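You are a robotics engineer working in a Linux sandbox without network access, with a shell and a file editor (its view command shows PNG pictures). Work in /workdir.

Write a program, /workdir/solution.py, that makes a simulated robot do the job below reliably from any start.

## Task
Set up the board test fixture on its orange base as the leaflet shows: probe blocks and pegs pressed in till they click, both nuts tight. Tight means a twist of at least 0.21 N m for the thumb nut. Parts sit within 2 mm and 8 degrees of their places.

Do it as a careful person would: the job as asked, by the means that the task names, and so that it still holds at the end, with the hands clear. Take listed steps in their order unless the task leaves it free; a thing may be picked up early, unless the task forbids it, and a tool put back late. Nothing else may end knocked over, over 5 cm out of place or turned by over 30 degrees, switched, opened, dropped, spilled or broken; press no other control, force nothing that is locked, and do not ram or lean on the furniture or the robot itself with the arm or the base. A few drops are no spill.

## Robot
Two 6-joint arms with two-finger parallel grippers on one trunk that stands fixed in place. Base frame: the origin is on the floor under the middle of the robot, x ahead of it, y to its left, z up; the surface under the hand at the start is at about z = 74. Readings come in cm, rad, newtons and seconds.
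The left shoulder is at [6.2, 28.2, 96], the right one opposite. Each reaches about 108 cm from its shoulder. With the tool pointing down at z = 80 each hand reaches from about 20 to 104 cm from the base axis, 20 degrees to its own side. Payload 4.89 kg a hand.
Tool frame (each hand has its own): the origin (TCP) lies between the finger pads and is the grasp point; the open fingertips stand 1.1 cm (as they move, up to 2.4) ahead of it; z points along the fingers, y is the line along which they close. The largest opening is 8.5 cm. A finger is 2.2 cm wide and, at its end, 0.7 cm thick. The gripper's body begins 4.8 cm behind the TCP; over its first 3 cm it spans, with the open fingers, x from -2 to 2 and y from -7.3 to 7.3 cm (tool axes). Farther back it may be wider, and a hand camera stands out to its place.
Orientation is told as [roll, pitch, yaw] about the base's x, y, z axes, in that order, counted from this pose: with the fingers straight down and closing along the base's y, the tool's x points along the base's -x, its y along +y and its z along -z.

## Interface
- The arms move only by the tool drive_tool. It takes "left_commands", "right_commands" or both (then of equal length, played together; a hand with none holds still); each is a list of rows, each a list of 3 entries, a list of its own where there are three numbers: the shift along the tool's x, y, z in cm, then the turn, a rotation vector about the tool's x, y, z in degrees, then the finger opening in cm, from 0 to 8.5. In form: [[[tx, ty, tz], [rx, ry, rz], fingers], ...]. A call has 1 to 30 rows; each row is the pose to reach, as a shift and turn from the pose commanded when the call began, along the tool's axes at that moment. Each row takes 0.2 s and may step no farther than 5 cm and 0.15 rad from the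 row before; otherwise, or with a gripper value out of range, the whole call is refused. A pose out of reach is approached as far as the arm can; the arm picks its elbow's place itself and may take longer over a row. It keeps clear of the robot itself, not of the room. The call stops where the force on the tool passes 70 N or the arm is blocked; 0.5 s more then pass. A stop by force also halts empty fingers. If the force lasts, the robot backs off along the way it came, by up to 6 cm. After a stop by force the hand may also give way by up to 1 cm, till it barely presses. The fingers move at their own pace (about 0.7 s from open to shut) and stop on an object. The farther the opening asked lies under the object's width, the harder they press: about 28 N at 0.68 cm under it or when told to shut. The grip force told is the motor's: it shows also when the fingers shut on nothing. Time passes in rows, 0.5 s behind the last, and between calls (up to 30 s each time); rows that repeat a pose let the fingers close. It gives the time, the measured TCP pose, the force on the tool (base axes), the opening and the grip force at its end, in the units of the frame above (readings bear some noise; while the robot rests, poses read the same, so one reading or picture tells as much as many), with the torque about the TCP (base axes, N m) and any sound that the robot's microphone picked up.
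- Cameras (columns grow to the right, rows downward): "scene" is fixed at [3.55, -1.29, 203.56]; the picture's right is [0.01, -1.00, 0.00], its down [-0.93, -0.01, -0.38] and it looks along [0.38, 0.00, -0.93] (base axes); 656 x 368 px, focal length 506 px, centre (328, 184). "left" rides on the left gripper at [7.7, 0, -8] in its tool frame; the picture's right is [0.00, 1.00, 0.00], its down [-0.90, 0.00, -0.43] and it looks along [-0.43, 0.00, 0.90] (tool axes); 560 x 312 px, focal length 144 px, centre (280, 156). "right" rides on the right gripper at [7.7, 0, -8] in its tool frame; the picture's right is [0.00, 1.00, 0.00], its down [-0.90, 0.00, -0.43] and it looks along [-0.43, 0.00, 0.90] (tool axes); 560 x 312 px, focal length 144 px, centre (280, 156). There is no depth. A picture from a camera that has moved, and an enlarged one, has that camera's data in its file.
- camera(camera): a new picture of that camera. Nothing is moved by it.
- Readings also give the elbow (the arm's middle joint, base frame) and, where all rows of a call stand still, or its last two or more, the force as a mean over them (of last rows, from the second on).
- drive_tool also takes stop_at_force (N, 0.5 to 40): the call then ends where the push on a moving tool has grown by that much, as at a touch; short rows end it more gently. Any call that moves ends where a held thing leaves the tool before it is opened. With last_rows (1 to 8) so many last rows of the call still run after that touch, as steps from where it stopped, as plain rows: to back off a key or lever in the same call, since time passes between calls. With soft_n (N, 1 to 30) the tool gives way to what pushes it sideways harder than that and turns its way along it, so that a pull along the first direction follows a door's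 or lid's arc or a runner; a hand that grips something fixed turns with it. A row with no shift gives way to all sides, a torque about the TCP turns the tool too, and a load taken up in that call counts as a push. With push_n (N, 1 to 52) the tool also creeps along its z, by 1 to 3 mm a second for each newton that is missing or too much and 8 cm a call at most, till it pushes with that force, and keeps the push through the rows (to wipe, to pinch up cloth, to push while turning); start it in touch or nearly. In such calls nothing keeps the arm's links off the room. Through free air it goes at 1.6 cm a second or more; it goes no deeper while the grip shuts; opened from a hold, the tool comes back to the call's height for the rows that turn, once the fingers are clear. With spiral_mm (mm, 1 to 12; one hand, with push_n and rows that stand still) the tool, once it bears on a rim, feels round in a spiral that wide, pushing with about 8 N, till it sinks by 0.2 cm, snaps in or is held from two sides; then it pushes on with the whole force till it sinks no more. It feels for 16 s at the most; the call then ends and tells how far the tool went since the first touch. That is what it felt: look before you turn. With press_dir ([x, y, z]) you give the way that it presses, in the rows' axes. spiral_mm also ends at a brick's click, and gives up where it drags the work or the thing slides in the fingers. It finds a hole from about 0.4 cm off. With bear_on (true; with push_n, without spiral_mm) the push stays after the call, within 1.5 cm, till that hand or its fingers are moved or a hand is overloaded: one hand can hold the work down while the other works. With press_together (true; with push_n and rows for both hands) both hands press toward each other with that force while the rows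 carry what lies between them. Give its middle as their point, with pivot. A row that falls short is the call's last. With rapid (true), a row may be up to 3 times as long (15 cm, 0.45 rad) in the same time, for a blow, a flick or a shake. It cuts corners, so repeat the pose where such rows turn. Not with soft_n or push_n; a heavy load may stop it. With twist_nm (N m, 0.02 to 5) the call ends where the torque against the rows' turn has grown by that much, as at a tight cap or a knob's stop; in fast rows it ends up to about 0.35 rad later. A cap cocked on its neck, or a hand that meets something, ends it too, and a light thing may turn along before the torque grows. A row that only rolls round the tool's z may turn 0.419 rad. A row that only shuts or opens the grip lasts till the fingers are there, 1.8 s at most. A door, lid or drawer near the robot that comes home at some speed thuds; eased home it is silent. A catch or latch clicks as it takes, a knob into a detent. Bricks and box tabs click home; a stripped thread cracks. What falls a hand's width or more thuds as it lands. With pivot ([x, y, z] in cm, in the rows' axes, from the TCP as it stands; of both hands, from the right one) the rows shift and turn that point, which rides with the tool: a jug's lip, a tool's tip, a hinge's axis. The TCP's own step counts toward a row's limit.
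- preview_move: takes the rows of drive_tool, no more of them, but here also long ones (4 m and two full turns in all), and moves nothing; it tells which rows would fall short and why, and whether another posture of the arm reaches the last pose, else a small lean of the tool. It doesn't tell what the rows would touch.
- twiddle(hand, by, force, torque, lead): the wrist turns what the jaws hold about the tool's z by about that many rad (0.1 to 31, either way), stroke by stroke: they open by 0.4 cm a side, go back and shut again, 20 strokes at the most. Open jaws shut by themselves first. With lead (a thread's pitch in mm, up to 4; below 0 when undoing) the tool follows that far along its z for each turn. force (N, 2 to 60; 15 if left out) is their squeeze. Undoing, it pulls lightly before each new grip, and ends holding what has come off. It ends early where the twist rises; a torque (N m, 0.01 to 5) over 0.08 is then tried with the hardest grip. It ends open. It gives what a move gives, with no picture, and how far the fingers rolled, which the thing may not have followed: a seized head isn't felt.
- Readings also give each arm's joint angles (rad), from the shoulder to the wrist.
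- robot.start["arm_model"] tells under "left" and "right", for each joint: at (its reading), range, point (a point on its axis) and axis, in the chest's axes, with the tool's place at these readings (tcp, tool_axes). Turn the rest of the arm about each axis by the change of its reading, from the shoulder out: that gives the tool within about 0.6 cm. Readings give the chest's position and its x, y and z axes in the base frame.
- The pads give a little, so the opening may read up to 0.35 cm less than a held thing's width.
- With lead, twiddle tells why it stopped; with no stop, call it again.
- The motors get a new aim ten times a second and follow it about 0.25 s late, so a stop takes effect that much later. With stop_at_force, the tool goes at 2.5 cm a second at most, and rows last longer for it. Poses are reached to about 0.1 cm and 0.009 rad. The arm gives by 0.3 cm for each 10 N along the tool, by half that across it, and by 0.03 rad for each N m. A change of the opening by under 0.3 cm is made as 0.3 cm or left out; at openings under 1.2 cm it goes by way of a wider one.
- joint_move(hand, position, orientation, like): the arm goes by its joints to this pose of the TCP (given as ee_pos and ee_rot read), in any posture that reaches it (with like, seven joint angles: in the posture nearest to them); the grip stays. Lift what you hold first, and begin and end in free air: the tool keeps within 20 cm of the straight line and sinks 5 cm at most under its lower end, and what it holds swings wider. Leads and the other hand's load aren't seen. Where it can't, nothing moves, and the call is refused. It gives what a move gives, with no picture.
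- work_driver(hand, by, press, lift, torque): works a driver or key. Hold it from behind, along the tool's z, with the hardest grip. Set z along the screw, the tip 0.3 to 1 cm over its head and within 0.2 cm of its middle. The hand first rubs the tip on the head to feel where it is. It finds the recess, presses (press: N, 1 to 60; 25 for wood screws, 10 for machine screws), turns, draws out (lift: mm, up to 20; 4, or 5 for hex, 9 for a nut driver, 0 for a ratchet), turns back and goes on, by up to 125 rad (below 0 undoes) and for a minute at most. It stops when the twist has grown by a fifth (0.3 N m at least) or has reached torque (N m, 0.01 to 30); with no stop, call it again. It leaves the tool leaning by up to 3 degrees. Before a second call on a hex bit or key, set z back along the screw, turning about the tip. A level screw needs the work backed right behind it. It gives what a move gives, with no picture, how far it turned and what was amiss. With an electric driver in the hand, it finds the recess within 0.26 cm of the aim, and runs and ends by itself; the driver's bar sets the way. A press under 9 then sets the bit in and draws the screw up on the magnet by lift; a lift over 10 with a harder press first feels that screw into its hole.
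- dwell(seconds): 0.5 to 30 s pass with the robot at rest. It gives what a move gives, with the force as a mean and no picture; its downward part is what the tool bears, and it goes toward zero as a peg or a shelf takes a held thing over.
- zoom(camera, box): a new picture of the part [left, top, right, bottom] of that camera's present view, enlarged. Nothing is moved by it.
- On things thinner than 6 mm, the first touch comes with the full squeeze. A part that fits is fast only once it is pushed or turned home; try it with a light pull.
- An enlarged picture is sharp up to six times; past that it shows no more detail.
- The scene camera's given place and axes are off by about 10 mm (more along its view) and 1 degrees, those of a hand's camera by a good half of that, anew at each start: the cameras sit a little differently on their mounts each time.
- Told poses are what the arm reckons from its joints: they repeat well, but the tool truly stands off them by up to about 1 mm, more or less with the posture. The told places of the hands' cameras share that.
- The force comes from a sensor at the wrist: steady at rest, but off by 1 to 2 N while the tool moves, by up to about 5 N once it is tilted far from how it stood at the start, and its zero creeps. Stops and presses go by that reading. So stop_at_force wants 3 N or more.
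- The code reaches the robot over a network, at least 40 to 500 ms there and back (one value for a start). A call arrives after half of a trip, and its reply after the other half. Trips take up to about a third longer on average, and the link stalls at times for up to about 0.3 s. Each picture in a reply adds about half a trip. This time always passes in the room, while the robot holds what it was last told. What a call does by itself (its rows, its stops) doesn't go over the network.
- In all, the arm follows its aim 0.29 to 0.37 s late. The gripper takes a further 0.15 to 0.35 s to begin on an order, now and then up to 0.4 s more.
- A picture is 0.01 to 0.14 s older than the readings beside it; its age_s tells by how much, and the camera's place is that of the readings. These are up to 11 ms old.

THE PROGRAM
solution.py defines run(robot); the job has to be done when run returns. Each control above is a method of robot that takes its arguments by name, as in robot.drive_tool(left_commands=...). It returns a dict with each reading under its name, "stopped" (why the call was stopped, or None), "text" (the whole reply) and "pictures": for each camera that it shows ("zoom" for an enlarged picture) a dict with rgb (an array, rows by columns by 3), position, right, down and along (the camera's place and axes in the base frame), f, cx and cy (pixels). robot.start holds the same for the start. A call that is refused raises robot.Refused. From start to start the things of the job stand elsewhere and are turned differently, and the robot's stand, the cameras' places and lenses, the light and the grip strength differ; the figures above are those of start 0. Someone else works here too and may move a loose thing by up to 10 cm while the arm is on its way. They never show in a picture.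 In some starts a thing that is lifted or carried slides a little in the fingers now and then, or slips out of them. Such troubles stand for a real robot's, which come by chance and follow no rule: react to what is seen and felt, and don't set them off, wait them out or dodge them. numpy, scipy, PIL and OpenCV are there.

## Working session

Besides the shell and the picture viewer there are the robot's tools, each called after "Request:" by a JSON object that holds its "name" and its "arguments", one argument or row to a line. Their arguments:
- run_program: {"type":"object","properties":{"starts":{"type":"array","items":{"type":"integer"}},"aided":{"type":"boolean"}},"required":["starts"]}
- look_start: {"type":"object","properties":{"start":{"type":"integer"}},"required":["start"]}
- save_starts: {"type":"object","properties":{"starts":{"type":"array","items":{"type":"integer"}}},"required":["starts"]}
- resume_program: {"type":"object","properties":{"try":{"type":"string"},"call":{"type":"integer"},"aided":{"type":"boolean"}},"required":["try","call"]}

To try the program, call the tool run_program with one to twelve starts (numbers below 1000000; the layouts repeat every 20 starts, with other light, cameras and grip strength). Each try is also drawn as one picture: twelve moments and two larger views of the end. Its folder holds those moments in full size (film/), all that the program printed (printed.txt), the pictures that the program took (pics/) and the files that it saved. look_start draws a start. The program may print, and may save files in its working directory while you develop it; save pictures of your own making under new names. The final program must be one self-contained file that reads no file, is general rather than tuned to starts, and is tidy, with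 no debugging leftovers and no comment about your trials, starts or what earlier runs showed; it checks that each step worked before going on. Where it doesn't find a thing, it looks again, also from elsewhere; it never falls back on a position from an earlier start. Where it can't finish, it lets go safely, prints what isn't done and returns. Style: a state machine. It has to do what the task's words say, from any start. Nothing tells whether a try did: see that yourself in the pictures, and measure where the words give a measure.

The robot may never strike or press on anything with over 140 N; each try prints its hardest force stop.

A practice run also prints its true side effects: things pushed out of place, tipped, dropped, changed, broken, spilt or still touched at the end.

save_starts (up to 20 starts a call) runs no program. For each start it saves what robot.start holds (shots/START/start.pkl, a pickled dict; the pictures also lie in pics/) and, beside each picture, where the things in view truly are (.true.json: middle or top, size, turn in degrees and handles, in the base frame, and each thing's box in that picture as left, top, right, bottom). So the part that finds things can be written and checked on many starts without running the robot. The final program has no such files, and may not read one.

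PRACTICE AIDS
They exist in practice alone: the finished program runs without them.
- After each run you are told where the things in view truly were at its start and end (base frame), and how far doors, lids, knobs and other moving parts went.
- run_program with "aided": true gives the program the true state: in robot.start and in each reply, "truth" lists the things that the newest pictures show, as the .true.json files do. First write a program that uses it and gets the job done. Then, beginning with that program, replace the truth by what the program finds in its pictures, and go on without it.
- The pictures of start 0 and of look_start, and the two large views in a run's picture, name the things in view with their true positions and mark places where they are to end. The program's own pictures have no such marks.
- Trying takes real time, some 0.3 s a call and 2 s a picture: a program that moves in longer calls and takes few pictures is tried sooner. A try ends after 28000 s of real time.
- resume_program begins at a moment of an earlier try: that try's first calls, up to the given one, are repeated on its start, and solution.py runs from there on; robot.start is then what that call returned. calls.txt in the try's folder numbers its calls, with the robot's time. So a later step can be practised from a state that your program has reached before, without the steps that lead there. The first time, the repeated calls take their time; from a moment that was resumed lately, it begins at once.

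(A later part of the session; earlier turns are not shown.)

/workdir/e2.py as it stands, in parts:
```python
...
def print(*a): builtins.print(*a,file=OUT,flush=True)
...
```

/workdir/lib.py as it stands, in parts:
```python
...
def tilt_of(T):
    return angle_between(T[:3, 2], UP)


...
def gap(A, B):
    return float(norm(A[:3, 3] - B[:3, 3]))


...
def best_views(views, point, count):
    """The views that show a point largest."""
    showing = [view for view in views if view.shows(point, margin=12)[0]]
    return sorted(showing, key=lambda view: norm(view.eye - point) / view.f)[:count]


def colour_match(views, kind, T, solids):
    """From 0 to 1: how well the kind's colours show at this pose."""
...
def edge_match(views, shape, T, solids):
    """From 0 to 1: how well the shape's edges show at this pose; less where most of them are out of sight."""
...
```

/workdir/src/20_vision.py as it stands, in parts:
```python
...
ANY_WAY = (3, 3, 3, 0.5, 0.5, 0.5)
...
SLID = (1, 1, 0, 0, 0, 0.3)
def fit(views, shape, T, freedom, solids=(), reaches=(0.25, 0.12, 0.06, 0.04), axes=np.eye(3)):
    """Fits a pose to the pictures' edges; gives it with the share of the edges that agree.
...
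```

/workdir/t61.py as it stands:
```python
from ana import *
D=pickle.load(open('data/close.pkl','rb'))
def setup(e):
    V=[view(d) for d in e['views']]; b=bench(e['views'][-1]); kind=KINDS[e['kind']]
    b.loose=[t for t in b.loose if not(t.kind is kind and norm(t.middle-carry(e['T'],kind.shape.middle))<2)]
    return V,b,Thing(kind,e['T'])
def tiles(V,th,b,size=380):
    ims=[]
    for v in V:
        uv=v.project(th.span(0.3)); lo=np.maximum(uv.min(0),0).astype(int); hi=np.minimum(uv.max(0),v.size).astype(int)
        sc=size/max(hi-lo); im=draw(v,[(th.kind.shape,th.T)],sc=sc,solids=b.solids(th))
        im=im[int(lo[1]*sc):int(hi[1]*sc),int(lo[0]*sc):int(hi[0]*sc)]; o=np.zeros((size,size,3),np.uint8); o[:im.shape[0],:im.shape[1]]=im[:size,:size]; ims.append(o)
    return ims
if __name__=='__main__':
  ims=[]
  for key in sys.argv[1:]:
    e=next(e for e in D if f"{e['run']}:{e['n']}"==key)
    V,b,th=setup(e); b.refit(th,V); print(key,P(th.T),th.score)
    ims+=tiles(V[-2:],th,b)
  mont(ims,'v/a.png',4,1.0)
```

```bash
cd /workdir; cat src/45_plan.py
```

```text
# ---------------------------------------------------------------- planning

ENOUGH, AMPLE = 0.22, 0.6  # clearances: one that will do, and one beyond which more is no better
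HOVER = 3.6  # how far behind the grip the hand stops to look
LIFT = 1.6  # how far a part is drawn up slowly
ABOVE = 0.8  # how far over its seat a part is lined up


class Seat:
    """Where a part goes. The part meets it at entry above its place, and may be let go slack above it."""

    def __init__(self, T, floor, entry=0.0, slack=0.0, final=False):
        self.T, self.floor, self.entry, self.slack, self.final = T, floor, entry, slack, final


class Grip:
    """A way to take a thing that rests at T: G is the tool's pose in the thing's frame."""

    def __init__(self, thing, T, G, width, tilt):
        self.thing, self.T, self.G, self.width, self.tilt = thing, T, G, width, tilt
        self.tool = T @ G
        self.arm, self.opening, self.room, self.cost = None, None, 0.0, 0.0

    def load(self):
        return Thing(self.thing.kind, inverse(self.G))

    def follow(self, change):
        """Goes along with a change of the thing's pose."""
        self.T, self.tool = change @ self.T, change @ self.tool


def lies(kind, T):
    return kind.is_small and tilt_of(T) > rad(25 if kind.shape is BLOCK else 35)


def righting_grips(nut):
    """Slanting grips on a nut that lies upside down, by which it can be stood on its rim."""
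    for spin, (roll, side), tilt in itertools.product(angles(360, 15), ((0, 1), (PI, -1)), (rad(120), rad(135))):
        R = turn_z(roll) @ FINGERS_DOWN @ turn((0, side * tilt, 0))
        edge = -np.sign(R[0, 0]) * R[:, 0]
        corner = np.array([max(0.0, -2.2 * edge[0] - 1.25), 0, -0.13])
        yield Grip(nut, nut.T @ flat(0, 0, 0, spin), pose(corner + 1.1 * edge - fingertip(2.8) * R[:, 2], R), 2.8, tilt)


def corner_grips(thing, T):
    """Slanting grips with a corner of the pads, by which a thing that lies can be stood up."""
    kind = thing.kind
    for (roll, width, depth), side, tilt in itertools.product(kind.grips, (1, -1), angles(150, 15)[2:]):
        down = -side * heading(roll)
        R = turn_z(roll) @ FINGERS_DOWN @ turn((0, side * tilt, 0))
        if -T[2, :3] @ down > (0.98 if kind.is_round else 0.7) * math.sin(tilt_of(T)) and -T[2, :3] @ R[:, 2] > 0.45:
            edge = R[:, 0] * (1 if R[:, 0] @ down >= 0 else -1)
            slant, depth = max(abs(tilt - PI / 2), 0.01), depth - 0.12
            along = math.copysign(1, edge[2]) * min(1.1, depth / math.tan(2 * slant))
            for shift in (0, -0.7, 0.7) if slant < 0.1 else (0,):
                corner = depth * down + (kind.waist + along + shift) * UP
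                yield Grip(thing, T, pose(corner - 1.1 * edge - fingertip(width) * R[:, 2], R), width, tilt)


def pinches(thing, T):
    """Grips from straight above on a thing that lies, for tight places."""
    spin = PI / 2 * round(math.atan2(T[2, 1], T[2, 0]) / (PI / 2))
    down = turn_onto(heading(spin), T[2, :3]) @ turn_z(spin) @ turn((0, -PI / 2, 0))
    for (z, across, width, depth), roll, shift in itertools.product(thing.kind.pinches, (0, PI), (0, -0.4, 0.4, -0.75, 0.75)):
        R = down @ turn_z(across + roll)
        yield Grip(thing, T, pose(z * UP + shift * R[:, 0] + (depth - fingertip(width)) * R[:, 2], R), width, PI + abs(shift))


def grips(thing):
    """The grips that suit how a thing rests."""
    kind = thing.kind
    if kind is NUT_KIND and tilt_of(thing.T) > rad(145):
        yield from righting_grips(thing)
        return
    for T in [thing.T @ twin for twin in kind.twins if twin is not HALF_TURN]:
        if tilt_of(T) < rad(50):
            for roll, width, _ in kind.grips:
                yield Grip(thing, T, pose((0, 0, kind.grip_z), turn_z(roll) @ FINGERS_DOWN), width, 0.0)
        if lies(kind, T):
            T = T @ pose(R=turn_z(math.atan2(T[2, 1], T[2, 0]))) if kind.is_round else T
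            yield from pinches(thing, T)
            yield from corner_grips(thing, T)


class Planner:
    """Finds grips, placings and routes that keep the hand and arm clear of what is on the bench."""

    def __init__(self, obstacles, least_room):
        self.obstacles, self.least_room, self.known = obstacles, least_room, {}

    def remembered(self, key, T, work):
        key = (key, np.round(T + 1e-4, 2).tobytes())
            self.known[key] = work()

    def room(self, T, *openings):
        """The hand's clearance at a pose; the table counts only where it is touched."""
        def work():
            balls = np.vstack([hand_balls(opening) for opening in openings])
            if lowest(T, balls) < TABLE_Z + 0.05:
                return -1.0
            return clearance(carry_balls(T, balls), self.obstacles, AMPLE)
        return self.remembered(openings, T, work)

    def ease(self, arm, T):
        """The room to the nearest joint limit; below 0 where the arm can't be there."""
        def work():
            posture = arm.posture(T)
            if posture is None or clearance(posture[2], self.obstacles + arm.keep_out + [TABLE], 1.0) < 0.5:
                return -1.0
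            return posture[1] - 0.05
        return self.remembered(arm.side, T, work)

    def strain(self, arm, T, rise):
        """The cost of working at a pose and of rising from it; infinite where the arm can't."""
        ease = min(self.ease(arm, T), self.ease(arm, shifted(T, rise * UP)))
        return math.inf if ease < 0 else 2 * max(0.0, 0.35 - ease)

    def clear(self, poses, balls, margin):
        return all(lowest(T, balls) > TABLE_Z + margin and clearance(carry_balls(T, balls), self.obstacles, margin) >= margin
                   for T in poses)

    def route(self, arm, start, goal, balls):
        """Corners of the lowest clear way up, across and down; None if there is none.

        A stretched arm draws back as it rises. Failing all else, the way may begin where the arm is cramped.
        """
        way_out = None
        for z in max(start[2, 3], goal[2, 3]) + np.r_[0:9:1.0, 9:30:3.0]:
            ends = [arm.within_reach(shifted(T, (z - T[2, 3]) * UP)) for T in (start, goal)]
            poses = [ends[0]] + arm.between(*ends, speed=0.4)
            slants = [T for foot, end in zip((start, goal), ends) if norm((end - foot)[:2, 3]) > 0.1
                      for T in arm.between(foot, end, 0.2)]
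            if self.clear(poses, balls, 1.0) and self.clear(slants, balls, 0.3):
                corners = [T for T, end in zip(ends, (start, goal)) if gap(T, end) > 0.05] + [goal]
                cramped = [self.ease(arm, T) < -0.03 for T in poses[::-2]]
                if not any(cramped):
                    return corners
                if way_out is None and cramped == sorted(cramped) and not cramped[0] and self.ease(arm, start) < 0:
                    way_out = corners
        return way_out

    def picks(self, thing, arms, tilts=None):
        """The grips that an arm can take, the best first; with tilts, only those at one of them."""
        found = []
        for grip in grips(thing):
            if tilts is not None and not np.isclose(grip.tilt, tilts).any():
                continue
            hover = grip.tool @ raised(-HOVER)
            for play in (2.2, 1.2, 0.8)[grip.width < 4:]:
                room = min(self.room(grip.tool, grip.width + play, grip.width), self.room(hover, grip.width + play))
                if room > AMPLE / 2:
                    break
            if room < self.least_room:
                continue
            for arm in arms:
                taken = copy.copy(grip)
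                taken.arm, taken.opening, taken.room = arm, grip.width + play, room
                taken.cost = (4 * (AMPLE - room) + 0.6 * (play < 1) + 0.3 * (grip.tool[2, 0] < -0.1)
                              + self.strain(arm, grip.tool, 9) + self.strain(arm, hover, 0) + 0.005 * gap(arm.T, grip.tool)
                              + 0.1 * abs(arm.unwound(grip.tool)[0] - arm.unwound(arm.T)[0]))
                if taken.cost < math.inf:
                    found.append(taken)
        return sorted(found, key=lambda one: one.cost)

    def placings(self, arm, start, load, width, seats):
        """For a part held at load: cost, seat, the tool's pose with the part home, and how far short it stays."""
        kind, G = load.kind, inverse(load.T)
        ways = [pose(R=turn_z(a)) for a in angles(360, 15)] if kind.is_round else kind.twins
        fingers, found = hand_balls(width), []
        for seat in seats:
            for way in ways if tilt_of(seat.T) < 0.1 else [np.eye(4)]:
                tool = seat.T @ way @ G
                short = max(0.0, seat.floor + 0.12 - lowest(tool, fingers))
                low = shifted(tool, short * UP)
                if short <= seat.slack + 1e-6 and tool[2, 2] < -0.45:
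                    cost = max(self.strain(arm, low, seat.entry + 3), self.strain(arm, low @ raised(-HOVER), 3))
                    room = self.room(low, width, width + 0.8) if cost < math.inf else -1.0
                    if room > self.least_room:
                        cost += 4 * (AMPLE - room) + 0.1 * abs(arm.unwound(tool)[0] - arm.unwound(start)[0])
                        found.append((cost + 0.3 * (tool[2, 0] < -0.1), seat, tool, short))
        return sorted(found, key=lambda one: one[0])

    def transfers(self, picks, seats):
        """Each grip with its best placing, the cheapest first."""
        found = []
        for grip in picks:
            awkward = 1.5 * abs(grip.tilt - PI / 4) if grip.tilt else 0.0
            if len(found) < 6 or grip.cost + awkward < found[5][0]:
                for placing in self.placings(grip.arm, grip.tool, grip.load(), grip.width, seats)[:1]:
                    found = sorted(found + [(grip.cost + awkward + placing[0], grip, placing)], key=lambda one: one[0])
        return found

    def first_with_route(self, transfers):
        for cost, grip, (_, seat, tool, _) in transfers:
            balls = np.vstack([hand_balls(grip.width), grip.load().balls()])
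            if self.route(grip.arm, shifted(grip.tool, LIFT * UP), shifted(tool, (seat.entry + ABOVE) * UP), balls):
                return cost, grip, seat
        return None
```

```bash
cd /workdir; sed -n 1,270p src/50_job.py
```

```text
# ---------------------------------------------------------------- the job

class Step:
    """One part to fit: its place on the base, the level that the fingers must stay over, and how it goes in."""

    def __init__(self, kind, place, floor, entry, push, slack=0.0):
        self.kind, self.place, self.floor = kind, pose(place), floor
        self.entry, self.push, self.slack = entry, push, slack
        self.clicks = kind is PEG_KIND or kind.shape is BLOCK
        self.placed = False  # whether a part may already be in the place
        self.clicked, self.tight, self.failures, self.relays, self.presses = False, False, 0, 0, 0


def leaflet_steps():
    bridge_top = SLEEVE_LENGTH + BRIDGE_THICK
    return ([Step(BLOCK_KINDS[colour], (x, y, 0), 0, 0.9, 18) for colour, (x, y) in SLOTS.items()]
            + [Step(POST_KIND, (x, y, 0), 0, 1.15, 8, 0.4) for x, y in POST_HOLES]
            + [Step(BOARD_KIND, (0, 0, POST_HEIGHT + BOARD_THICK), 0, 0.9, 5)]
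            + [Step(SLEEVE_KIND, (x, y, SLEEVE_LENGTH), 0, STUD_TOP, 6) for x, y in STUDS]
            + [Step(BRIDGE_KIND, (0, 0, bridge_top), 0, STUD_TOP - SLEEVE_LENGTH, 8)]
            + [Step(NUT_KIND, (x, y, bridge_top + NUT_THICK + THREAD), bridge_top, 1.2, 5, 0.3) for x, y in STUDS]
            + [Step(PEG_KIND, (x, y, bridge_top + 1.4), bridge_top, 3.6, 5, 2.0) for x, y in PEG_HOLES])


THREAD = 0.6  # how far a nut runs down its thread
RUN_DOWN = [(12.0, 0.24)] * 4 + [(5.0, 0.24), (3.0, 0.215), (3.0, 0.215)]  # turns, each with the twist (N m) that ends it
FIRM_TWIST = 0.3
MOST_FAILURES, MOST_MISHAPS, MOST_STATES = 7, 25, 400
State = enum.Enum("State", "CALIBRATE SURVEY CHOOSE LOCATE PICK CARRY SEAT TIGHTEN PRESS CHECK RECOVER SET_DOWN "
                           "FINISH DONE")


class Job:
    """The state machine. Each state is the method of its name and gives the next state."""

    def __init__(self, robot):
        self.robot, self.arms = robot, [Arm(robot, "left"), Arm(robot, "right")]
        self.arm, self.bench, self.steps = self.arms[0], None, leaflet_steps()
        self.grip, self.seat_aim, self.placing, self.left_at = None, None, None, None
        self.surveys, self.mishaps, self.bad_grips = 0, 0, []

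    def run(self, state=State.CALIBRATE):
        for count in range(MOST_STATES + 4):
            stuck = self.mishaps > MOST_MISHAPS or any(step.failures > MOST_FAILURES for step in self.steps)
            if (stuck or count >= MOST_STATES) and state is not State.SET_DOWN:
                state = State.FINISH
            try:
                state = getattr(self, state.name.lower())()
            except Exception as trouble:  # whatever it is, the robot has to back off and let go safely
                self.tell(f"{state.name.lower()}: {trouble}")
                state = self.after_trouble(state)
            if state is State.DONE:
                break
        for step in self.steps:
            print(f"Not done: the {step.kind.name} at {step.place[:2, 3].round(1)} on the base.")

    def after_trouble(self, state):
        self.mishaps += 1
        if state in (State.LOCATE, State.PICK):
            self.bad_grips.append(self.grip.tool)
        return State.DONE if state is State.FINISH else State.RECOVER

    def after_failure(self, state):
        self.step.failures += 1
        return state

    def tell(self, text):
        print(text)

    @property
    def step(self):
        return self.steps[0]

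    # moving about

    def planner(self, but=None, bold=False, finished=False):
        """A planner for the bench as it is, or with the fixture finished; a bold one doesn't mind low clutter."""
        obstacles = self.bench.obstacles(but, bold) + [SUPERSTRUCTURE.moved(self.bench.base)] * finished
        return Planner(obstacles, -0.15 if bold else 0.05)

    def hand_and_load(self, opening=None):
        arm = self.arm
        balls = [hand_balls(round(arm.width, 1)), hand_balls(round(arm.width if opening is None else opening, 1))]
        return np.vstack(balls + ([arm.load.balls()] if arm.load else []))

    def travel(self, goal, opening=None, beside=()):
        """Takes the working hand up, across and down to a pose; beside are further things in the way."""
        planner = self.planner()
        planner.obstacles += [solid for thing in beside for solid in thing.solids]
        corners = planner.route(self.arm, self.arm.aim, goal, self.hand_and_load(opening))
        if corners is None:
            raise Trouble("there is no clear way")
        self.arm.go(*corners, opening=opening)

    def rise(self, arm, z):
        goal = shifted(arm.aim, max(0.0, z - arm.aim[2, 3]) * UP)
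        while goal[2, 3] > arm.aim[2, 3] + 0.5 and arm.posture(goal) is None:
            goal = shifted(goal, -UP)
        if goal[2, 3] > arm.aim[2, 3] + 0.5:
            arm.go(goal)

    def take_arm(self, arm):
        """Makes an arm the working one, with the other out of the way."""
        for other in self.arms:
            if other is not arm and gap(other.T, other.parking) > 2:
                self.arm = other
                self.travel(other.parking)
        self.arm = arm

    def glance(self, span, yaw, aside, distance=21.0, but=None, unlike=()):
        """A picture of some points from above and a little to one side, from elsewhere than the unlike views."""
        arm, middle = self.arm, span.mean(0)
        planner, solids, options = self.planner(), self.bench.solids(but), []
        balls = self.hand_and_load()
        for turned, side, further in itertools.product((0, 0.8, -0.8, 1.6, -1.6), (aside, -aside, 0), (0, 4, 9)):
            R = hand_turn(yaw + turned)
            T = shifted(arm.viewpoint(middle, R, distance + further), side * R[:, 1])
            if planner.ease(arm, T) > 0 and clearance(carry_balls(T, balls), planner.obstacles + [TABLE]) > 1.5:
                eye = arm.camera_at(T)[:3, 3]
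                hidden = but is not None and np.any([solid.hides(span, eye) for solid in solids if solid.reach > 3], 0).mean()
                cost = abs(turned) + 0.7 * (side == 0) + 0.1 * further + 3 * hidden + 0.01 * gap(T, arm.T)
                options.append((cost + 3 * sum(norm((eye - view.eye)[:2]) < 6 for view in unlike), T))
        for _, T in sorted(options, key=lambda one: one[0])[:6]:
            corners = planner.route(arm, arm.aim, T, balls)
            if corners:
                arm.go(*corners)
                return arm.look(span)
        raise Trouble("there is no place to look from")

    # finding the fixture and the parts

    def calibrate(self):
        """Finds the base, and learns from it how each hand's camera sits."""
        base = None
        for x, y in ((54, 22), (44, 30), (62, 16), (54, 22)):
            go_together({arm: pose((x, -y * arm.inward, 103), hand_turn(0)) for arm in self.arms})
            for arm in self.arms:
                for spot in colour_spots(arm.look(), "orange", TABLE_Z + BASE_HEIGHT, 90, 450):
                    base = base if base is not None else find_base(arm.look(around(spot, 11)), TABLE_Z)
            for arm, other in (self.arms, self.arms[::-1]):
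                if base is not None and not arm.lens.base_views:
                    base = self.circle_base(arm, other, base)
            if base is not None:
                self.bench = Bench(base)
                return State.SURVEY
        self.tell("The fixture's base was not found.")
        return State.FINISH

    def circle_base(self, arm, other, base):
        views, arm.lens.offset = [], np.eye(4)
        for yaw, lean in ((0, (0, 0.3)), (1.3, (0.2, 0)), (0.6, (0, -0.25)), (-0.6, (0.3, 0)), (-1.3, (-0.25, 0)), (0, (0, 0))):
            T = arm.within_reach(arm.viewpoint(base[:3, 3], hand_turn(yaw * arm.inward, (lean[0] * arm.inward, lean[1])), 25))
            go_together({arm: T, other: other.parking})
            views.append(arm.look(Thing(BASE_KIND, base).top(0.5)))
        base = calibrate(views, base)
        arm.lens.base_views = views if base is not None else []
        return base

    def survey(self):
        """Looks over the bench with both cameras, from other places each time, and takes stock."""
        grids = (((-23, -10, 4), (31, 11, -11, -31), 99), ((-26, -15, -4, 7), (24, 2, -18, -38), 98),
                 ((-29, -19, -8, 2), (36, 16, -5, -25), 98))
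        xs, ys, z = grids[self.surveys % len(grids)]
        x0, y0 = self.bench.base[:2, 3]
        if self.surveys:
            self.travel(self.arm.parking)
        for arm in self.arms:
            self.rise(arm, z)
        views = []
        for k, x in [(1, x) for x in xs] + [(0, x) for x in xs[::-1]]:
            go_together({arm: arm.within_reach(pose((x0 + x + 7.7, y0 + y, z), hand_turn(0)))
                         for arm, y in zip(self.arms, ys[k::2])})
            views += [arm.look(carry(arm.camera_at(arm.T), [(-0.95, -0.8, 1), (0.95, 0.25, 1)])) for arm in self.arms]
        if not self.surveys:
            for lens in (arm.lens for arm in self.arms):
                own = [view for view in views if view.lens is lens]
                calibrate(lens.base_views + own, self.bench.base)
                balance(own, self.bench.base)
        self.surveys += 1
        held, counts = self.arm.load, collections.Counter(step.kind for step in self.steps)
        self.bench.take_stock(views, counts - collections.Counter([held.kind] if held else []))
        return State.CARRY if held else State.CHOOSE

    # choosing a part and a grip

    def final_seat(self):
        step, bench = self.step, self.bench
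        T = bench.base @ step.place
        if step.kind is PEG_KIND:
            bridge = next(part for part in bench.fitted if part.kind is BRIDGE_KIND)
            T = bench.base @ bridge.T @ shifted(step.place, -bridge.T[2, 3] * UP)
        return Seat(T, bench.base[2, 3] + step.floor, step.entry, step.slack, True)

    def tray_seats(self, thing):
        """The tray's empty places in which a part that lies can be stood up."""
        others = [other.middle for other in self.bench.loose if other.kind is not TRAY_KIND]
        return [Seat(T, T[2, 3], self.step.entry, 0.6) for T in self.bench.sockets(thing.kind)
                if lies(thing.kind, thing.T) and all(norm((other - T[:3, 3])[:2]) > 2 for other in others)]

    def open_seats(self, thing):
        """Places on the bare bench where a part can be laid so that it is well gripped and fitted next."""
        kind, now, later = thing.kind, self.planner(thing), self.planner(thing, finished=True)

        def handy(goal):
            laid = Thing(kind, goal)
            picks = [grip for grip in later.picks(laid, self.arms, angles(50, 15)) if grip.room > 0.4 and grip.cost < 1.8]
            return picks and (kind is not self.step.kind or now.transfers(picks[:4], [self.final_seat()] + self.tray_seats(laid)))

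        spots = [np.r_[spot, TABLE_Z] for spot in self.bench.free_spots]
        spots = [spot for spot in spots if clearance(np.r_[spot, 4.0][None], later.obstacles) > 0]
        spots.sort(key=lambda spot: norm(spot - thing.middle) + norm(spot - self.bench.base[:3, 3]))
        seats = []
        for rest in [rest @ twin for rest, _ in kind.rests for twin in kind.twins if (rest @ twin)[2, 2] > -0.5]:
            goals = (flat(*spot, yaw) @ centred(kind, rest) for spot in spots[:90:5] for yaw in angles(360, 45))
            seats += [Seat(goal, TABLE_Z, 0.0, 0.3) for goal in itertools.islice(filter(handy, goals), 10)]
        return seats

    def plan(self, things, arms):
        """The best grip on one of the things, with its seat: the final one if it can be, else one on the way."""
        due = things[0].kind is self.step.kind
        sorts = [functools.cache(seats) for seats in (lambda _: [self.final_seat()] * due, self.tray_seats, self.open_seats)]
        for least_room in (ENOUGH, 0.05, -0.15)[:1 + due + (due and self.step.failures > 0)]:
            planners = [self.planner(thing, bold=least_room < 0) for thing in things]
            picks = [[grip for grip in planner.picks(thing, arms) if grip.room >= least_room]
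                     for planner, thing in zip(planners, things)]
            for grip in itertools.chain(*picks):
                grip.cost += 4 * max(0.0, SURE - grip.thing.score) + sum(
                    2.0 for tool in self.bad_grips if gap(tool, grip.tool) < 1.5 and norm((tool - grip.tool)[:3, :3]) < 0.6)
            for seats in sorts:
                plans = [planner.first_with_route(planner.transfers(some, seats(some[0].thing)))
                         for planner, some in zip(planners, picks) if some]
                if any(plans):
                    _, self.grip, self.seat_aim = min(filter(None, plans), key=lambda one: one[0])
                    return True
        return False

    def hemmed_in(self, thing):
        """Whether the finished fixture would leave too little room to take a part where it lies."""
        planner = Planner([solid for other in self.bench.loose if other.kind in (TRAY_KIND, PLATE_KIND) for solid in other.solids]
                          + moved(BASE.solids + [SUPERSTRUCTURE], self.bench.base) + self.bench.tall + self.bench.low, ENOUGH + 0.1)
        return not planner.picks(thing, self.arms)

    def rank(self, thing):
        """Parts that lie on the fixture are taken first, and doubtful ones last."""
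        on_base = (np.abs(carry(inverse(self.bench.base), thing.middle)[:2]) < BASE.solids[0].half[:2]).all()
        return 2 if thing.score < SURE else 0 if on_base else 1

    def choose(self):
        if not self.steps:
            return State.FINISH
        if self.step.placed:
            return State.CHECK
        things = self.bench.all_of(self.step.kind)
        if self.step.kind in (SLEEVE_KIND, BRIDGE_KIND) and self.step.failures < 3:
            for thing in self.bench.all_of(PEG_KIND):
                if self.hemmed_in(thing) and self.plan([thing], self.arms):
                    return State.LOCATE
        for _, some in itertools.groupby(sorted(things, key=self.rank), self.rank):
            if self.plan(list(some), self.arms):
                return State.LOCATE
        self.tell(f"No {self.step.kind.name} is {'within reach' if things else 'in sight'}; looking again.")
        return self.after_failure(State.SURVEY)

    def locate(self):
        """Looks at the part from two sides, and ends with the open fingers lined up behind their grip."""
        thing, views = self.grip.thing, []
        self.take_arm(self.grip.arm)
        for _ in range(2):
            views.append(self.glance(thing.span(1.5), yaw_and_lean(self.grip.tool[:3, :3])[0], 7, but=thing, unlike=views))
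```

```bash
cd /workdir; sed -n 271,500p src/50_job.py; cat t72.py; cat dev.py
```

```text
            there = self.bench.refit(thing, views)
            if there and thing.score > SURE:
                break
        for _ in range(3):
            if not there:
                self.tell(f"The {thing.kind.name} is not where it was seen; looking again.")
                self.bench.refuted.append((thing.kind, thing.middle))
                return self.after_failure(State.SURVEY)
            if not self.plan([thing], [self.arm]):
                break
            self.travel(self.grip.tool @ raised(-HOVER), self.grip.opening)
            views.append(self.arm.look(thing.span(0.7)))
            before, planned = thing.T, self.grip.tool
            there = self.bench.refit(thing, views)
            self.grip.follow(thing.T @ inverse(before))
            if there and gap(planned, self.grip.tool) < 0.6 and norm((planned - self.grip.tool)[:3, :3]) < 0.2:
                return State.PICK
        return self.after_failure(State.CHOOSE)

    # moving a part

    def pick(self):
        arm, grip = self.arm, self.grip
        arm.settle(grip.tool @ raised(-HOVER + 0.5))
        stopped = arm.drive(arm.path([grip.tool], 0.1), stop_at_force=8)
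        if stopped:
            raise Trouble(f"the fingers met something on their way to the {grip.thing.kind.name}")
        arm.settle(grip.tool)
        arm.grip(0)
        if abs(arm.width - grip.width) > 0.4:
            raise Trouble(f"the fingers missed the {grip.thing.kind.name}")
        arm.load = grip.load()
        arm.load.T[[0, 2], 3] += (inverse(arm.T) @ grip.tool)[[0, 2], 3]
        self.bench.lift(grip.thing)
        self.step.placed = False
        arm.go(shifted(arm.aim, LIFT * UP), speed=0.08)
        return State.CARRY

    def carry(self):
        """Looks at the seat with the part in hand, and lines the part up over it."""
        arm, bench, seat = self.arm, self.bench, self.seat_aim
        self.take_arm(arm)
        if seat.final:
            yaw = yaw_and_lean(self.best_placing(seat)[2][:3, :3])[0]
            large = arm.load.kind in (BOARD_KIND, BRIDGE_KIND)
            view = self.glance(Thing(BASE_KIND, bench.base).top(0.8), yaw, 11 if large else 5, 24)
            if not bench.follow_fixture([view], 1.0):
                self.tell("The fixture is not where it was seen; looking again.")
                return self.after_failure(State.SURVEY)
            seat = self.final_seat()
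        self.placing = self.best_placing(seat)
        _, seat, tool, short = self.placing
        self.step.placed = seat.final
        self.travel(shifted(tool, (max(seat.entry, short) + ABOVE) * UP))
        self.feel_load()
        return State.SEAT

    def best_placing(self, seat):
        arm = self.arm
        for bold in (False, True):
            for placing in self.planner(bold=bold).placings(arm, arm.aim, arm.load, self.grip.width, [seat]):
                return placing
        raise Trouble(f"the {arm.load.kind.name} can't be brought to its place")

    def feel_load(self):
        if self.arm.width < self.grip.width - 0.4:
            raise Trouble(f"the {self.arm.load.kind.name} is no longer in the fingers")

    def seat(self):
        """Lowers the part into its seat, feeling round for it where it bears on the rim."""
        arm, step = self.arm, self.step
        _, seat, tool, short = self.placing
        home, rim = tool[2, 3] + short, tool[2, 3] + max(seat.entry, short)
        to_click, clicks = seat.final and step.clicks and not short, arm.clicks
        arm.settle(shifted(tool, (rim + 0.6 - tool[2, 3]) * UP))
        for _ in range(4):
            arm.lower(home - 0.1, (rim, home), 7)
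            self.feel_load()
            before = arm.T[2, 3]
            if not seat.entry or (before < home + 0.25 and not to_click) or arm.clicks > clicks:
                break
            if short and before < rim - 0.5:
                arm.lower(home, (rim, home), 12)
                break
            arm.feel_round(step.push if seat.final else 8)
            self.feel_load()
            if arm.clicks > clicks or (before - arm.T[2, 3] < 0.1 and before < rim - 0.3):
                break
            if angle_between(arm.T[:3, 2], tool[:3, 2]) > 0.025:
                middle = arm.load.middle
                arm.drive(arm.path([pose(carry(arm.T, middle) - tool[:3, :3] @ middle, tool[:3, :3])], 0.2), stop_at_force=7)
        else:
            raise Trouble(f"the {step.kind.name} doesn't go into its place")
        step.clicked, self.left_at = arm.clicks > clicks, arm.T @ arm.load.T
        if step.kind is NUT_KIND and seat.final:
            if self.grip.tilt:
                self.let_go()
            return State.TIGHTEN
        self.let_go()
        if not seat.final:
            self.bench.loose.append(Thing(self.grip.thing.kind, seat.T))
            step.relays += 1
            return State.CHOOSE if step.relays < 4 else self.after_failure(State.CHOOSE)
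        return State.PRESS if step.clicks and not step.clicked else State.CHECK

    def let_go(self):
        arm = self.arm
        arm.drive([arm.T])
        arm.grip(self.grip.width + 0.9)
        arm.load = None
        arm.go(arm.aim @ raised(-HOVER), speed=0.3)

    def tighten(self):
        """Runs the nut down its thread till the wrist feels it grow tight, and then tries for a firmer twist."""
        arm, step, square = self.arm, self.step, self.arm.T
        if arm.load is None:
            square = self.tool_over(self.left_at[:3, 3] + NUT_KIND.grip_z * UP, angles(360, 15), 4.0)
            self.travel(square @ raised(-HOVER), 4.0)
            arm.settle(square, 0.2)
        arm.load = None
        step.tight = any(self.turn_nut(square, by, twist, 15)
                         and (self.turn_nut(square, 1.5, FIRM_TWIST, 60) or self.turn_nut(square, 1.5, twist, 60))
                         for by, twist in RUN_DOWN)
        arm.go(shifted(arm.aim, HOVER * UP), speed=0.3)
        return State.CHECK

    def turn_nut(self, square, by, twist, squeeze):
        """Turns the nut on and sets the hand square over it again; tells whether the twist was reached."""
        arm, deepest = self.arm, self.final_seat().T[2, 3] - THREAD + NUT_KIND.grip_z
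        arm.twiddle(by=by, lead=1.0, torque=twist, force=squeeze)
        reached = "twist" in (arm.reply["stopped"] or "")
        arm.settle(pose((*square[:2, 3], max(deepest, arm.T[2, 3])), square[:3, :3]))
        return reached

    def tool_over(self, point, yaws, opening):
        """The best of the poses at a point with the fingers down."""
        arm, planner = self.arm, self.planner()
        return min((pose(point, hand_turn(yaw)) for yaw in yaws),
                   key=lambda T: planner.strain(arm, T, 5) - 4 * planner.room(T, opening)
                   + 0.1 * abs(arm.unwound(T)[0] - arm.unwound(arm.T)[0]))

    def press(self):
        """Presses the part home with the fingertips."""
        arm, step, seat = self.arm, self.step, self.final_seat()
        opening, top = (0.0, 0.0) if step.kind is PEG_KIND else (0.55, 1.8)
        yaws = yaw_of(seat.T) + (angles(360, 15) if step.kind is PEG_KIND else np.array([PI / 2, -PI / 2]))
        tool = self.tool_over(seat.T[:3, 3] + (top + fingertip(opening)) * UP, yaws, opening)
        proud = max(0.0, (self.left_at - seat.T)[2, 3])
        self.travel(shifted(tool, (proud + 1.8) * UP), opening, [Thing(step.kind, shifted(seat.T, proud * UP))])
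        arm.settle(shifted(tool, (proud + 0.7) * UP))
        clicks = arm.clicks
        arm.lower(tool[2, 3] - 0.75, (tool[2, 3],), 24)
        step.presses += 1
        step.clicked = arm.clicks > clicks or (step.presses > 1 and arm.T[2, 3] < tool[2, 3] + 0.1)
        arm.go(shifted(tool, HOVER * UP), speed=0.5)
        return State.CHECK

    def check(self):
        """Sees whether the part sits in its place, and what is to be done if it doesn't."""
        arm, step, bench = self.arm, self.step, self.bench
        place = shifted(self.final_seat().T, -THREAD * UP * (step.kind is NUT_KIND))
        thing, views, off = Thing(step.kind, place), [], None
        self.take_arm(arm)
        if arm.opening < 1.0:
            arm.grip(3.0)
        if gap(arm.T, place) < 9:
            views.append(arm.look(thing.span(1.0)))
            off = bench.misfit(thing, views)
        if off is None or off > 0.2:
            thing = Thing(step.kind, place)
            views.append(self.glance(thing.span(1.5), yaw_and_lean(arm.T[:3, :3])[0], 7, but=thing, unlike=views))
            off = bench.misfit(thing, views)
        if off is None:
            self.tell(f"The {step.kind.name} isn't in its place; looking for it.")
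            step.placed = False
            return self.after_failure(State.SURVEY)
        if off < 0.3 and step.clicked == step.clicks and step.tight == (step.kind is NUT_KIND):
            bench.fitted.append(Thing(step.kind, inverse(bench.base) @ place))
            self.steps.pop(0)
            return State.CHOOSE
        self.tell(f"The {step.kind.name} isn't home yet.")
        self.left_at = thing.T
        if norm((thing.T - place)[:2, 3]) < 0.3 and (step.kind is NUT_KIND or step.clicks and step.presses < 3):
            return self.after_failure(State.PRESS if step.clicks else State.TIGHTEN)
        step.presses = 0
        bench.loose.append(thing)
        return self.after_failure(State.LOCATE if self.plan([thing], self.arms) else State.SURVEY)

    # when a step fails, and at the end

    def recover(self):
        """Backs off; a part still in the fingers is tried again or laid down, and a lost one is looked for."""
        arm = self.arm
        if self.bench is None:
            return State.CALIBRATE if self.mishaps < 3 else State.FINISH
        arm.note(self.robot.dwell(seconds=1.0))
        arm.aim = arm.T
        if arm.load and arm.width > self.grip.width - 0.4:
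            self.step.placed = False
            self.rise(arm, self.bench.base[2, 3] + STUD_TOP + 8)
            return self.after_failure(State.SET_DOWN if self.step.failures % 2 else State.CARRY)
        arm.load = None
        arm.grip(max(arm.width, self.grip.opening if self.grip else 3.0))
        arm.drive(arm.path([arm.aim @ raised(-HOVER)], 0.3))
        arm.aim = arm.T
        return self.after_failure(State.CHECK if self.step.placed else State.SURVEY)

    def set_down(self):
        """Lays a part that can't be fitted as it is held on a bare spot of the bench."""
        arm, planner, balls = self.arm, self.planner(finished=True), self.hand_and_load()
        low = TABLE_Z + arm.aim[2, 3] - lowest(arm.aim, balls)
        goals = sorted((pose((*spot, low + 1.5), arm.aim[:3, :3]) for spot in self.bench.free_spots), key=lambda T: gap(T, arm.T))
        routes = (planner.route(arm, arm.aim, T, balls) for T in goals
                  if planner.ease(arm, T) > 0.2 and clearance(carry_balls(T, balls), planner.obstacles) > 3)
        if not arm.drive(arm.path(next(filter(None, routes), [arm.aim]))):
            arm.lower(low - 0.1, (low,), 5)
        self.let_go()
        return State.SURVEY

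    def finish(self):
        if self.arm.load:
            return State.SET_DOWN
        for arm in self.arms:
            self.rise(arm, 100)
        go_together({arm: arm.parking for arm in self.arms})
        return State.DONE


def run(robot):
    Job(robot).run()
from t61 import *
from t65 import D as DD
import time
S=collections.defaultdict(list)
for e in D[int(sys.argv[1])::2]:
    if e['kind'] in('board','bridge','peg','sleeve') and tilt_of(e['T'])>-1 and np.random.rand()<.7: continue
    V,b,th=setup(e); t0=time.time(); T0=th.T
    th.T=T0=next((T for n,T in e['views'][-1]['loose'] if n==e['kind'] and gap(T,e['T'])<2.9),th.T)
    ok=b.refit(th,V); key=e['kind'].split()[-1]+(' lying' if tilt_of(T0)>.5 else '')+(' FALSE' if e['aided'] and not e['truth'] and e['kind']=='post' else '')
    S[key].append(th.score if ok else 0)
    if angle_between(th.T[:3,2],T0[:3,2])>.06 or gap(th.T,T0)>.3 or (ok and 'FALSE' in key): print(e['run'],e['n'],key,P(T0),'->',P(th.T),'%.2f'%th.score,e['truth'] and (e['truth']['centre'],e['truth']['tilt']))
for k,v in sorted(S.items()): print(k,len(v),np.sort(v)[:8],np.median(v).round(2))

import pickle, builtins, os, time, traceback
OUT = open("log.txt", "w")
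np.set_printoptions(precision=2, suppress=True, linewidth=200)
def say(*a): builtins.print(*a, file=OUT, flush=True)
def P(T): return f"{T[:3,3]} yaw {np.degrees(yaw_of(T)):.1f} tilt {np.degrees(tilt_of(T)):.1f}"
LOG, CALLS, NOW = [], [], dict(state='', job=None, n=0, clock=0.0, limit=(1500, 2600))
SKIP = ('left', 'right', 'chest', 'clock')
class Proxy:
    def __init__(self, robot):
        self._r = robot; self.start = robot.start; self.Refused = robot.Refused
    def __getattr__(self, name):
        f = getattr(self._r, name)
        def call(**kw):
            NOW['n'] += 1
            if NOW['n'] > NOW['limit'][0] or NOW['clock'] > NOW['limit'][1]: raise KeyboardInterrupt
            r = f(**kw)
            job = NOW['job']; side = job.arm.side if job else 'left'
            NOW['clock'] = r.get('clock', NOW['clock'])
            rec = {k: v for k, v in r.items() if k not in ('pictures',)}
            rec.update(n=NOW['n'], name=name, state=NOW['state'], side=side,
                       load=(job.arm.load.kind.name, job.arm.load.T.copy()) if job and job.arm.load else None)
            CALLS.append(rec)
            if name not in ('camera', 'zoom') and side + '_ee_pos' in r:
                extra = '|'.join(l for l in r['text'].split('\n') if l and not l.startswith(SKIP) and not l.startswith('truth'))
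                extra = extra.replace('the commanded pose is now the measured one', '').replace("the commanded pose now lies on the row's line, as far along as the tool got", '').replace('the force on the tool changed by as much as was asked', 'force')
                opts = {k: v for k, v in kw.items() if not k.endswith('_commands') and k != 'press_dir'}
                rows = max([len(v) for k, v in kw.items() if k.endswith('_commands')] + [0])
                say(f"      #{NOW['n']} {name} {rows} {opts or ''} t={r['clock']:.0f} {side[0]} p={np.array(r[side+'_ee_pos'])} F={np.round(r[side+'_wrist_force'],1)} Mz={r[side+'_ft_torque'][2]:.2f} w={r[side+'_width']:.2f} g={r[side+'_grasp_force']:.0f} {extra[:300]}")
            return r
        return call
_look = Arm.look
def look(self, *a, **k):
    v = _look(self, *a, **k)
    job = NOW['job']
    LOG.append(dict(name=NOW['state'], n=NOW['n'], side=self.side, jpg=cv2.imencode('.png', v.rgb)[1], told=v.told, f=v.f, centre=v.centre, tool=v.tool,
                    width=self.width, load=(self.load.kind.name, self.load.T.copy()) if self.load else None, offset=self.lens.offset.copy(), gains=self.lens.gains.copy(),
                    step=job.steps[0].kind.name if job.steps else '', base=job.bench.base.copy() if job.bench else None,
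                    fitted=[(t.kind.name, t.T.copy()) for t in job.bench.fitted] if job.bench else [],
                    loose=[(t.kind.name, t.T.copy()) for t in job.bench.loose] if job.bench else []))
    say(f"      #{NOW['n']} pic {len(LOG)-1} {self.side}")
    return v
Arm.look = look
def traced(cls, name, show):
    f = getattr(cls, name)
    def g(self, *a, **k):
        r = f(self, *a, **k)
        say('    ' + name + ': ' + show(self, r, *a))
        return r
    setattr(cls, name, g)
traced(Bench, 'refit', lambda b, r, t, v: f"{r} {t.kind.name} {P(t.T)} score {t.score:.2f}")
traced(Bench, 'misfit', lambda b, r, t, v: f"{r} {t.kind.name} {P(t.T)} score {t.score:.2f}")
traced(Bench, 'follow_base', lambda b, r, *a: f"{r} {P(b.base)}")
traced(Bench, 'take_stock', lambda b, r, *a: ''.join(f"\n        {t.kind.name} {P(t.T)} {t.score:.2f}" for t in b.loose))
traced(Job, 'plan', lambda j, r, *a: f"{r}" + (f" {j.grip.arm.side} {j.grip.thing.kind.name} at {j.grip.thing.middle} tilt {np.degrees(j.grip.tilt):.0f} w {j.grip.width} open {j.grip.opening:.1f} cost {j.grip.cost:.2f} final {j.seat_aim.final} {j.seat_aim.T[:3,3]}" if r else ''))
def wrap_state(name):
    f = getattr(Job, name)
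    def g(self):
        NOW['state'] = name; NOW['job'] = self
        say(f"== {name} [{self.steps[0].kind.name if self.steps else ''} {18-len(self.steps)}] t={NOW['clock']:.0f} cpu={time.process_time():.0f} call={NOW['n']}")
        if os.path.exists('/workdir/STOP'): raise KeyboardInterrupt
        if name == 'choose':
            SNAP[NOW['n']] = snapshot(self)
        return f(self)
    setattr(Job, name, g)
SNAP = {}
def snapshot(job):
    b = job.bench
    return dict(base=b.base, fitted=[(t.kind.name, t.T) for t in b.fitted], loose=[(t.kind.name, t.T, t.score) for t in b.loose],
                clutter=[(s.T, s.half) for s in b.tall + b.low], free=b.free_spots, rests=[(s.T, s.half) for s in b.rests], steps=len(job.steps),
                lens=[(a.lens.offset, a.lens.gains) for a in job.arms], aims=[(a.aim, a.opening) for a in job.arms], chart=b.chart.low)
for _s in State:
    if _s is not State.DONE: wrap_state(_s.name.lower())
import sys
def _tell(self, text):
    say('!! ' + text)
    e = sys.exc_info()[1]
    if e is not None and not isinstance(e, Trouble): say(traceback.format_exc())
Job.tell = _tell
KINDS = {k.name: k for k in [BASE_KIND, TRAY_KIND, PLATE_KIND, POST_KIND, BOARD_KIND, SLEEVE_KIND, BRIDGE_KIND, NUT_KIND, PEG_KIND, *BLOCK_KINDS.values()]}
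def restore(robot, folder, call, s):
    snap_ = pickle.load(open(f'/workdir/runs/{folder}/snap.pkl', 'rb'))[call]
    proxy = Proxy(robot); now = robot.dwell(seconds=0.5)
    proxy.start = pickle.load(open(f'/workdir/runs/{folder}/start.pkl', 'rb'))
    job = Job(proxy)
    for a, (off, gains), (aim, op) in zip(job.arms, snap_['lens'], snap_['aims']):
        a.lens.offset, a.lens.gains = off, gains
        a.note(now); a.aim, a.opening = aim, op
    b = job.bench = Bench(pose((*(snap_["chart"] + (36, 48)), 77.2))); b.base = snap_['base']
    b.fitted = [Thing(KINDS[n], T) for n, T in snap_['fitted']]
    b.loose = [Thing(KINDS[n], T, sc) for n, T, sc in snap_['loose']]
    b.tall, b.low = ([Solid(T, h) for T, h in snap_["clutter"] if (h[2] > LOW_CLUTTER) == k] for k in (True, False)); b.free_spots = snap_["free"]; b.rests = [Solid(T, h) for T, h in snap_.get("rests", [])]
    job.steps = job.steps[len(job.steps) - snap_['steps']:]; job.surveys = 1
    NOW['n'] = call + 1
    return job, proxy
def run(robot):
    try:
        if os.path.exists('/workdir/RESUME'):
            folder, call = open('/workdir/RESUME').read().split()[:2]
            job, proxy = restore(robot, folder, int(call), 0)
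            first = State.CHOOSE
        else:
            proxy = Proxy(robot); job = Job(proxy); first = State.CALIBRATE
        pickle.dump(proxy.start, open('start.pkl', 'wb'))
        NOW['job'] = job
        if os.path.exists('/workdir/hook.py'): exec(open('/workdir/hook.py').read(), globals())
        job.run(first)
        say('END left', len(job.steps), 'clock', NOW['clock'])
    except BaseException:
        say(traceback.format_exc())
    finally:
        pickle.dump(LOG, open('log.pkl', 'wb')); pickle.dump(CALLS, open('calls.pkl', 'wb')); pickle.dump(SNAP, open('snap.pkl', 'wb'))
```

```bash
cd /workdir; cat t61.py; cat t62.py; cat two.sh; time bash two.sh t72.py
```

```text
from ana import *
D=pickle.load(open('data/close.pkl','rb'))
def setup(e):
    V=[view(d) for d in e['views']]; b=bench(e['views'][-1]); kind=KINDS[e['kind']]
    b.loose=[t for t in b.loose if not(t.kind is kind and norm(t.middle-carry(e['T'],kind.shape.middle))<2)]
    return V,b,Thing(kind,e['T'])
def tiles(V,th,b,size=380):
    ims=[]
    for v in V:
        uv=v.project(th.span(0.3)); lo=np.maximum(uv.min(0),0).astype(int); hi=np.minimum(uv.max(0),v.size).astype(int)
        sc=size/max(hi-lo); im=draw(v,[(th.kind.shape,th.T)],sc=sc,solids=b.solids(th))
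        im=im[int(lo[1]*sc):int(hi[1]*sc),int(lo[0]*sc):int(hi[0]*sc)]; o=np.zeros((size,size,3),np.uint8); o[:im.shape[0],:im.shape[1]]=im[:size,:size]; ims.append(o)
    return ims
if __name__=='__main__':
  ims=[]
  for key in sys.argv[1:]:
    e=next(e for e in D if f"{e['run']}:{e['n']}"==key)
    V,b,th=setup(e); b.refit(th,V); print(key,P(th.T),th.score)
    ims+=tiles(V[-2:],th,b)
  mont(ims,'v/a.png',4,1.0)
# close-ups of things just before a pick that worked -> data/close.pkl
from ana import *
from held import tname
out=[]
for d in sorted(glob.glob('runs/023_*'))+sorted(glob.glob('runs/022_*')):
    r=d.split('/')[1].lstrip('0').replace('start',''); C=calls(r); L=pics(r)
    for a,b in zip(C,C[1:]):
        if b['state']=='pick' and b['load'] and not a['load']:
            S=list(itertools.takewhile(lambda p:p['name']=='locate',[p for p in L if p['n']<=a['n']][::-1]))[::-1][-3:]
            if not S: continue
            T=read_pose(a,a['side'])@b['load'][1]; kind=KINDS[b['load'][0]]; mid=carry(T,kind.shape.middle)
            tt=[t for c in C if c['n']==S[-1]['n'] for t in c.get('truth',[]) if t['name']==tname(kind.name) and norm(t['centre']-mid)<1.5]
            out.append(dict(run=r,n=a['n'],kind=kind.name,T=T,views=S,truth=tt[0] if tt else None,aided=bool(C[5].get('truth') or C[3].get('truth'))))
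pickle.dump(out,open('data/close.pkl','wb'))
for e in out:
    if tilt_of(e['T'])>.5 and e['kind']!='peg': print(e['run'],e['n'],e['kind'],P(e['T']),e['truth'] and (e['truth']['centre'],e['truth']['tilt']))
(OMP_NUM_THREADS=1 python $1 0 $2 > /tmp/a.txt 2>&1 & OMP_NUM_THREADS=1 python $1 1 $2 > /tmp/b.txt 2>&1; wait); cat /tmp/a.txt /tmp/b.txt
23_41 362 post lying [60.18  3.92 74.65] yaw -179.9 tilt 90.0 -> [61.97  3.88 74.65] yaw -179.6 tilt 90.0 0.46 ([60.5, 3.6, 74.7], 90)
23_55 653 nut lying [60.68  3.93 77.2 ] yaw -8.9 tilt 180.0 -> [60.69  4.04 77.27] yaw -8.9 tilt 175.8 0.57 None
22_22 176 post [51.74 13.6  77.9 ] yaw 83.7 tilt 0.0 -> [51.53 13.51 78.1 ] yaw 83.7 tilt 2.4 0.51 ([51.6, 13.5, 79.0], 0)
22_28 182 post [67.39 23.71 77.9 ] yaw 89.5 tilt 0.0 -> [67.22 23.61 78.15] yaw 89.5 tilt 3.4 0.57 ([67.4, 23.7, 79.0], 0)
block 51 [0.61 0.65 0.66 0.69 0.69 0.69 0.7  0.7 ] 0.75
block lying 8 [0.5  0.56 0.56 0.66 0.68 0.68 0.69 0.69] 0.67
board 3 [0.81 0.86 0.88] 0.86
bridge 1 [0.86] 0.86
nut 14 [0.63 0.65 0.66 0.66 0.68 0.68 0.69 0.69] 0.69
nut lying 2 [0.57 0.7 ] 0.63
peg lying 6 [0.56 0.62 0.63 0.63 0.65 0.65] 0.63
post 42 [0.46 0.47 0.51 0.51 0.52 0.52 0.52 0.53] 0.57
post lying 1 [0.46] 0.46
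post lying FALSE 5 [0 0 0 0 0] 0.0
sleeve 4 [0.66 0.72 0.72 0.74] 0.72
23_41 381 post lying [49.55 26.35 74.65] yaw -90.0 tilt 90.0 -> [49.56 28.73 74.65] yaw -90.5 tilt 90.0 0.51 ([49.5, 27.7, 74.6], 90)
22_28 203 post [62.81 23.76 77.9 ] yaw 89.5 tilt 0.0 -> [62.68 23.66 78.17] yaw 89.5 tilt 1.7 0.56 ([62.8, 23.7, 79.0], 0)
block 53 [0.63 0.64 0.64 0.67 0.68 0.68 0.68 0.68] 0.75
block lying 8 [0.56 0.64 0.66 0.66 0.67 0.7  0.72 0.74] 0.67
board 3 [0.85 0.85 0.86] 0.85
bridge 4 [0.84 0.86 0.86 0.89] 0.86
nut 14 [0.5  0.58 0.61 0.61 0.63 0.65 0.68 0.68] 0.68
nut lying 2 [0.49 0.57] 0.53
peg lying 12 [0.53 0.55 0.56 0.57 0.57 0.57 0.59 0.6 ] 0.58
post 44 [0.4  0.44 0.47 0.47 0.49 0.49 0.49 0.5 ] 0.56
post lying 1 [0.51] 0.51
post lying FALSE 3 [0 0 0] 0.0
sleeve 2 [0.68 0.76] 0.72
real	0m53.683s
user	1m41.531s
sys	0m0.847s
```

```bash
cd /workdir; cat > t73.py <<'E'
from t61 import *
# parts of the score for standing posts
rows=[]
for e in D:
    if e['kind']!='post' or tilt_of(e['T'])>.5: continue
    V,b,th=setup(e)
    th.T=T0=next((T for n,T in e['views'][-1]['loose'] if n==e['kind'] and gap(T,e['T'])<2.9),th.T)
    solids=b.solids(th); kind=th.kind
    views=best_views(V,th.middle,4)
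    T,share=fit(views,kind.shape,T0,SLID,solids,reaches=(.3,.2,.1))
    T2,share2=fit(views,kind.shape,T0,ANY_WAY,solids,reaches=(.3,.2,.1))
    rows.append((math.sqrt(share*edge_match(views,kind.shape,T,solids))*colour_match(views,kind,T,solids),e['run'],e['n'],len(V),share,edge_match(views,kind.shape,T,solids),colour_match(views,kind,T,solids),share2,edge_match(views,kind.shape,T2,solids),colour_match(views,kind,T2,solids),(T2-T)[:3,3],np.degrees(tilt_of(T2))))
rows.sort(key=lambda r:r[0])
for r in rows[:20]+rows[-5:]: print(*[round(x,2) if isinstance(x,float) else x for x in r])
print(np.mean([r[10] for r in rows],0))
E
OMP_NUM_THREADS=1 python t73.py; python t61.py 22_22:176 22_28:182 22_28:203
```

```text
0.3 22_22 176 2 0.35 0.28 0.98 0.63 0.41 1.0 [-0.18 -0.02  0.21] 2.43
0.34 23_46 335 2 0.37 0.35 0.94 0.53 0.45 0.93 [-0.08  0.13  0.3 ] 1.38
0.37 22_28 182 2 0.39 0.35 1.0 0.74 0.44 0.95 [-0.14 -0.06  0.24] 2.17
0.37 23_41 238 2 0.49 0.38 0.86 0.63 0.46 1.0 [ 0.14 -0.1   0.24] 1.52
0.38 22_22 137 2 0.45 0.31 1.0 0.63 0.44 1.0 [-0.12 -0.01  0.16] 0.64
0.38 22_22 157 2 0.42 0.34 1.0 0.72 0.45 0.98 [-0.2  -0.02  0.15] 2.52
0.38 22_28 203 2 0.41 0.36 1.0 0.72 0.47 0.97 [-0.14 -0.04  0.23] 2.05
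0.38 22_22 197 2 0.42 0.37 0.96 0.73 0.45 0.96 [-0.1   0.    0.14] 1.12
0.39 23_49 266 2 0.41 0.38 1.0 0.55 0.45 0.91 [0.01 0.17 0.23] 1.93
0.39 23_59 318 2 0.42 0.37 1.0 0.72 0.48 1.0 [-0.12 -0.01  0.21] 0.86
0.4 23_43 288 2 0.51 0.4 0.87 0.86 0.52 0.85 [-0.11 -0.01  0.18] 0.79
0.4 22_21 137 2 0.39 0.4 1.0 0.71 0.52 1.0 [-0.02  0.08  0.2 ] 0.74
0.4 23_44 313 2 0.52 0.41 0.87 0.73 0.48 0.91 [-0.03  0.07  0.12] 1.02
0.4 23_43 305 2 0.46 0.35 1.0 0.75 0.49 0.97 [-0.15 -0.02  0.21] 1.21
0.41 23_43 271 2 0.49 0.34 1.0 0.72 0.47 1.0 [-0.18 -0.02  0.22] 1.25
0.41 23_40 250 2 0.48 0.42 0.92 0.58 0.47 1.0 [-0.02  0.08  0.17] 0.92
0.41 22_25 135 2 0.46 0.38 0.99 0.66 0.47 0.92 [-0.04  0.09  0.19] 0.78
0.42 23_43 323 2 0.47 0.37 1.0 0.73 0.49 1.0 [-0.14 -0.01  0.18] 1.01
0.42 22_30 180 2 0.47 0.37 1.0 0.51 0.44 0.92 [0.05 0.15 0.28] 2.14
0.42 22_33 173 2 0.52 0.34 1.0 0.75 0.48 1.0 [-0.1  -0.01  0.18] 0.5
0.59 23_44 273 2 0.72 0.47 1.0 0.7 0.49 1.0 [-0.02  0.03  0.12] 1.08
0.59 23_54 341 2 0.71 0.49 1.0 0.81 0.52 1.0 [-0.02  0.03  0.11] 0.72
0.6 23_41 277 2 0.73 0.5 1.0 0.81 0.52 1.0 [-0.04  0.03  0.05] 1.47
0.6 22_21 194 2 0.66 0.55 1.0 0.76 0.55 1.0 [0.02 0.02 0.04] 0.98
0.63 22_27 156 2 0.74 0.53 1.0 0.75 0.54 1.0 [-0.03  0.02  0.06] 0.69
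[-0.05  0.04  0.16]
22_22:176 [51.53 13.51 78.1 ] yaw 84.0 tilt 2.2 0.5211212285457576
22_28:182 [67.23 23.61 78.14] yaw 89.2 tilt 3.2 0.5857039227185052
22_28:203 [62.69 23.65 78.15] yaw 89.5 tilt 1.8 0.5928751218515423
```

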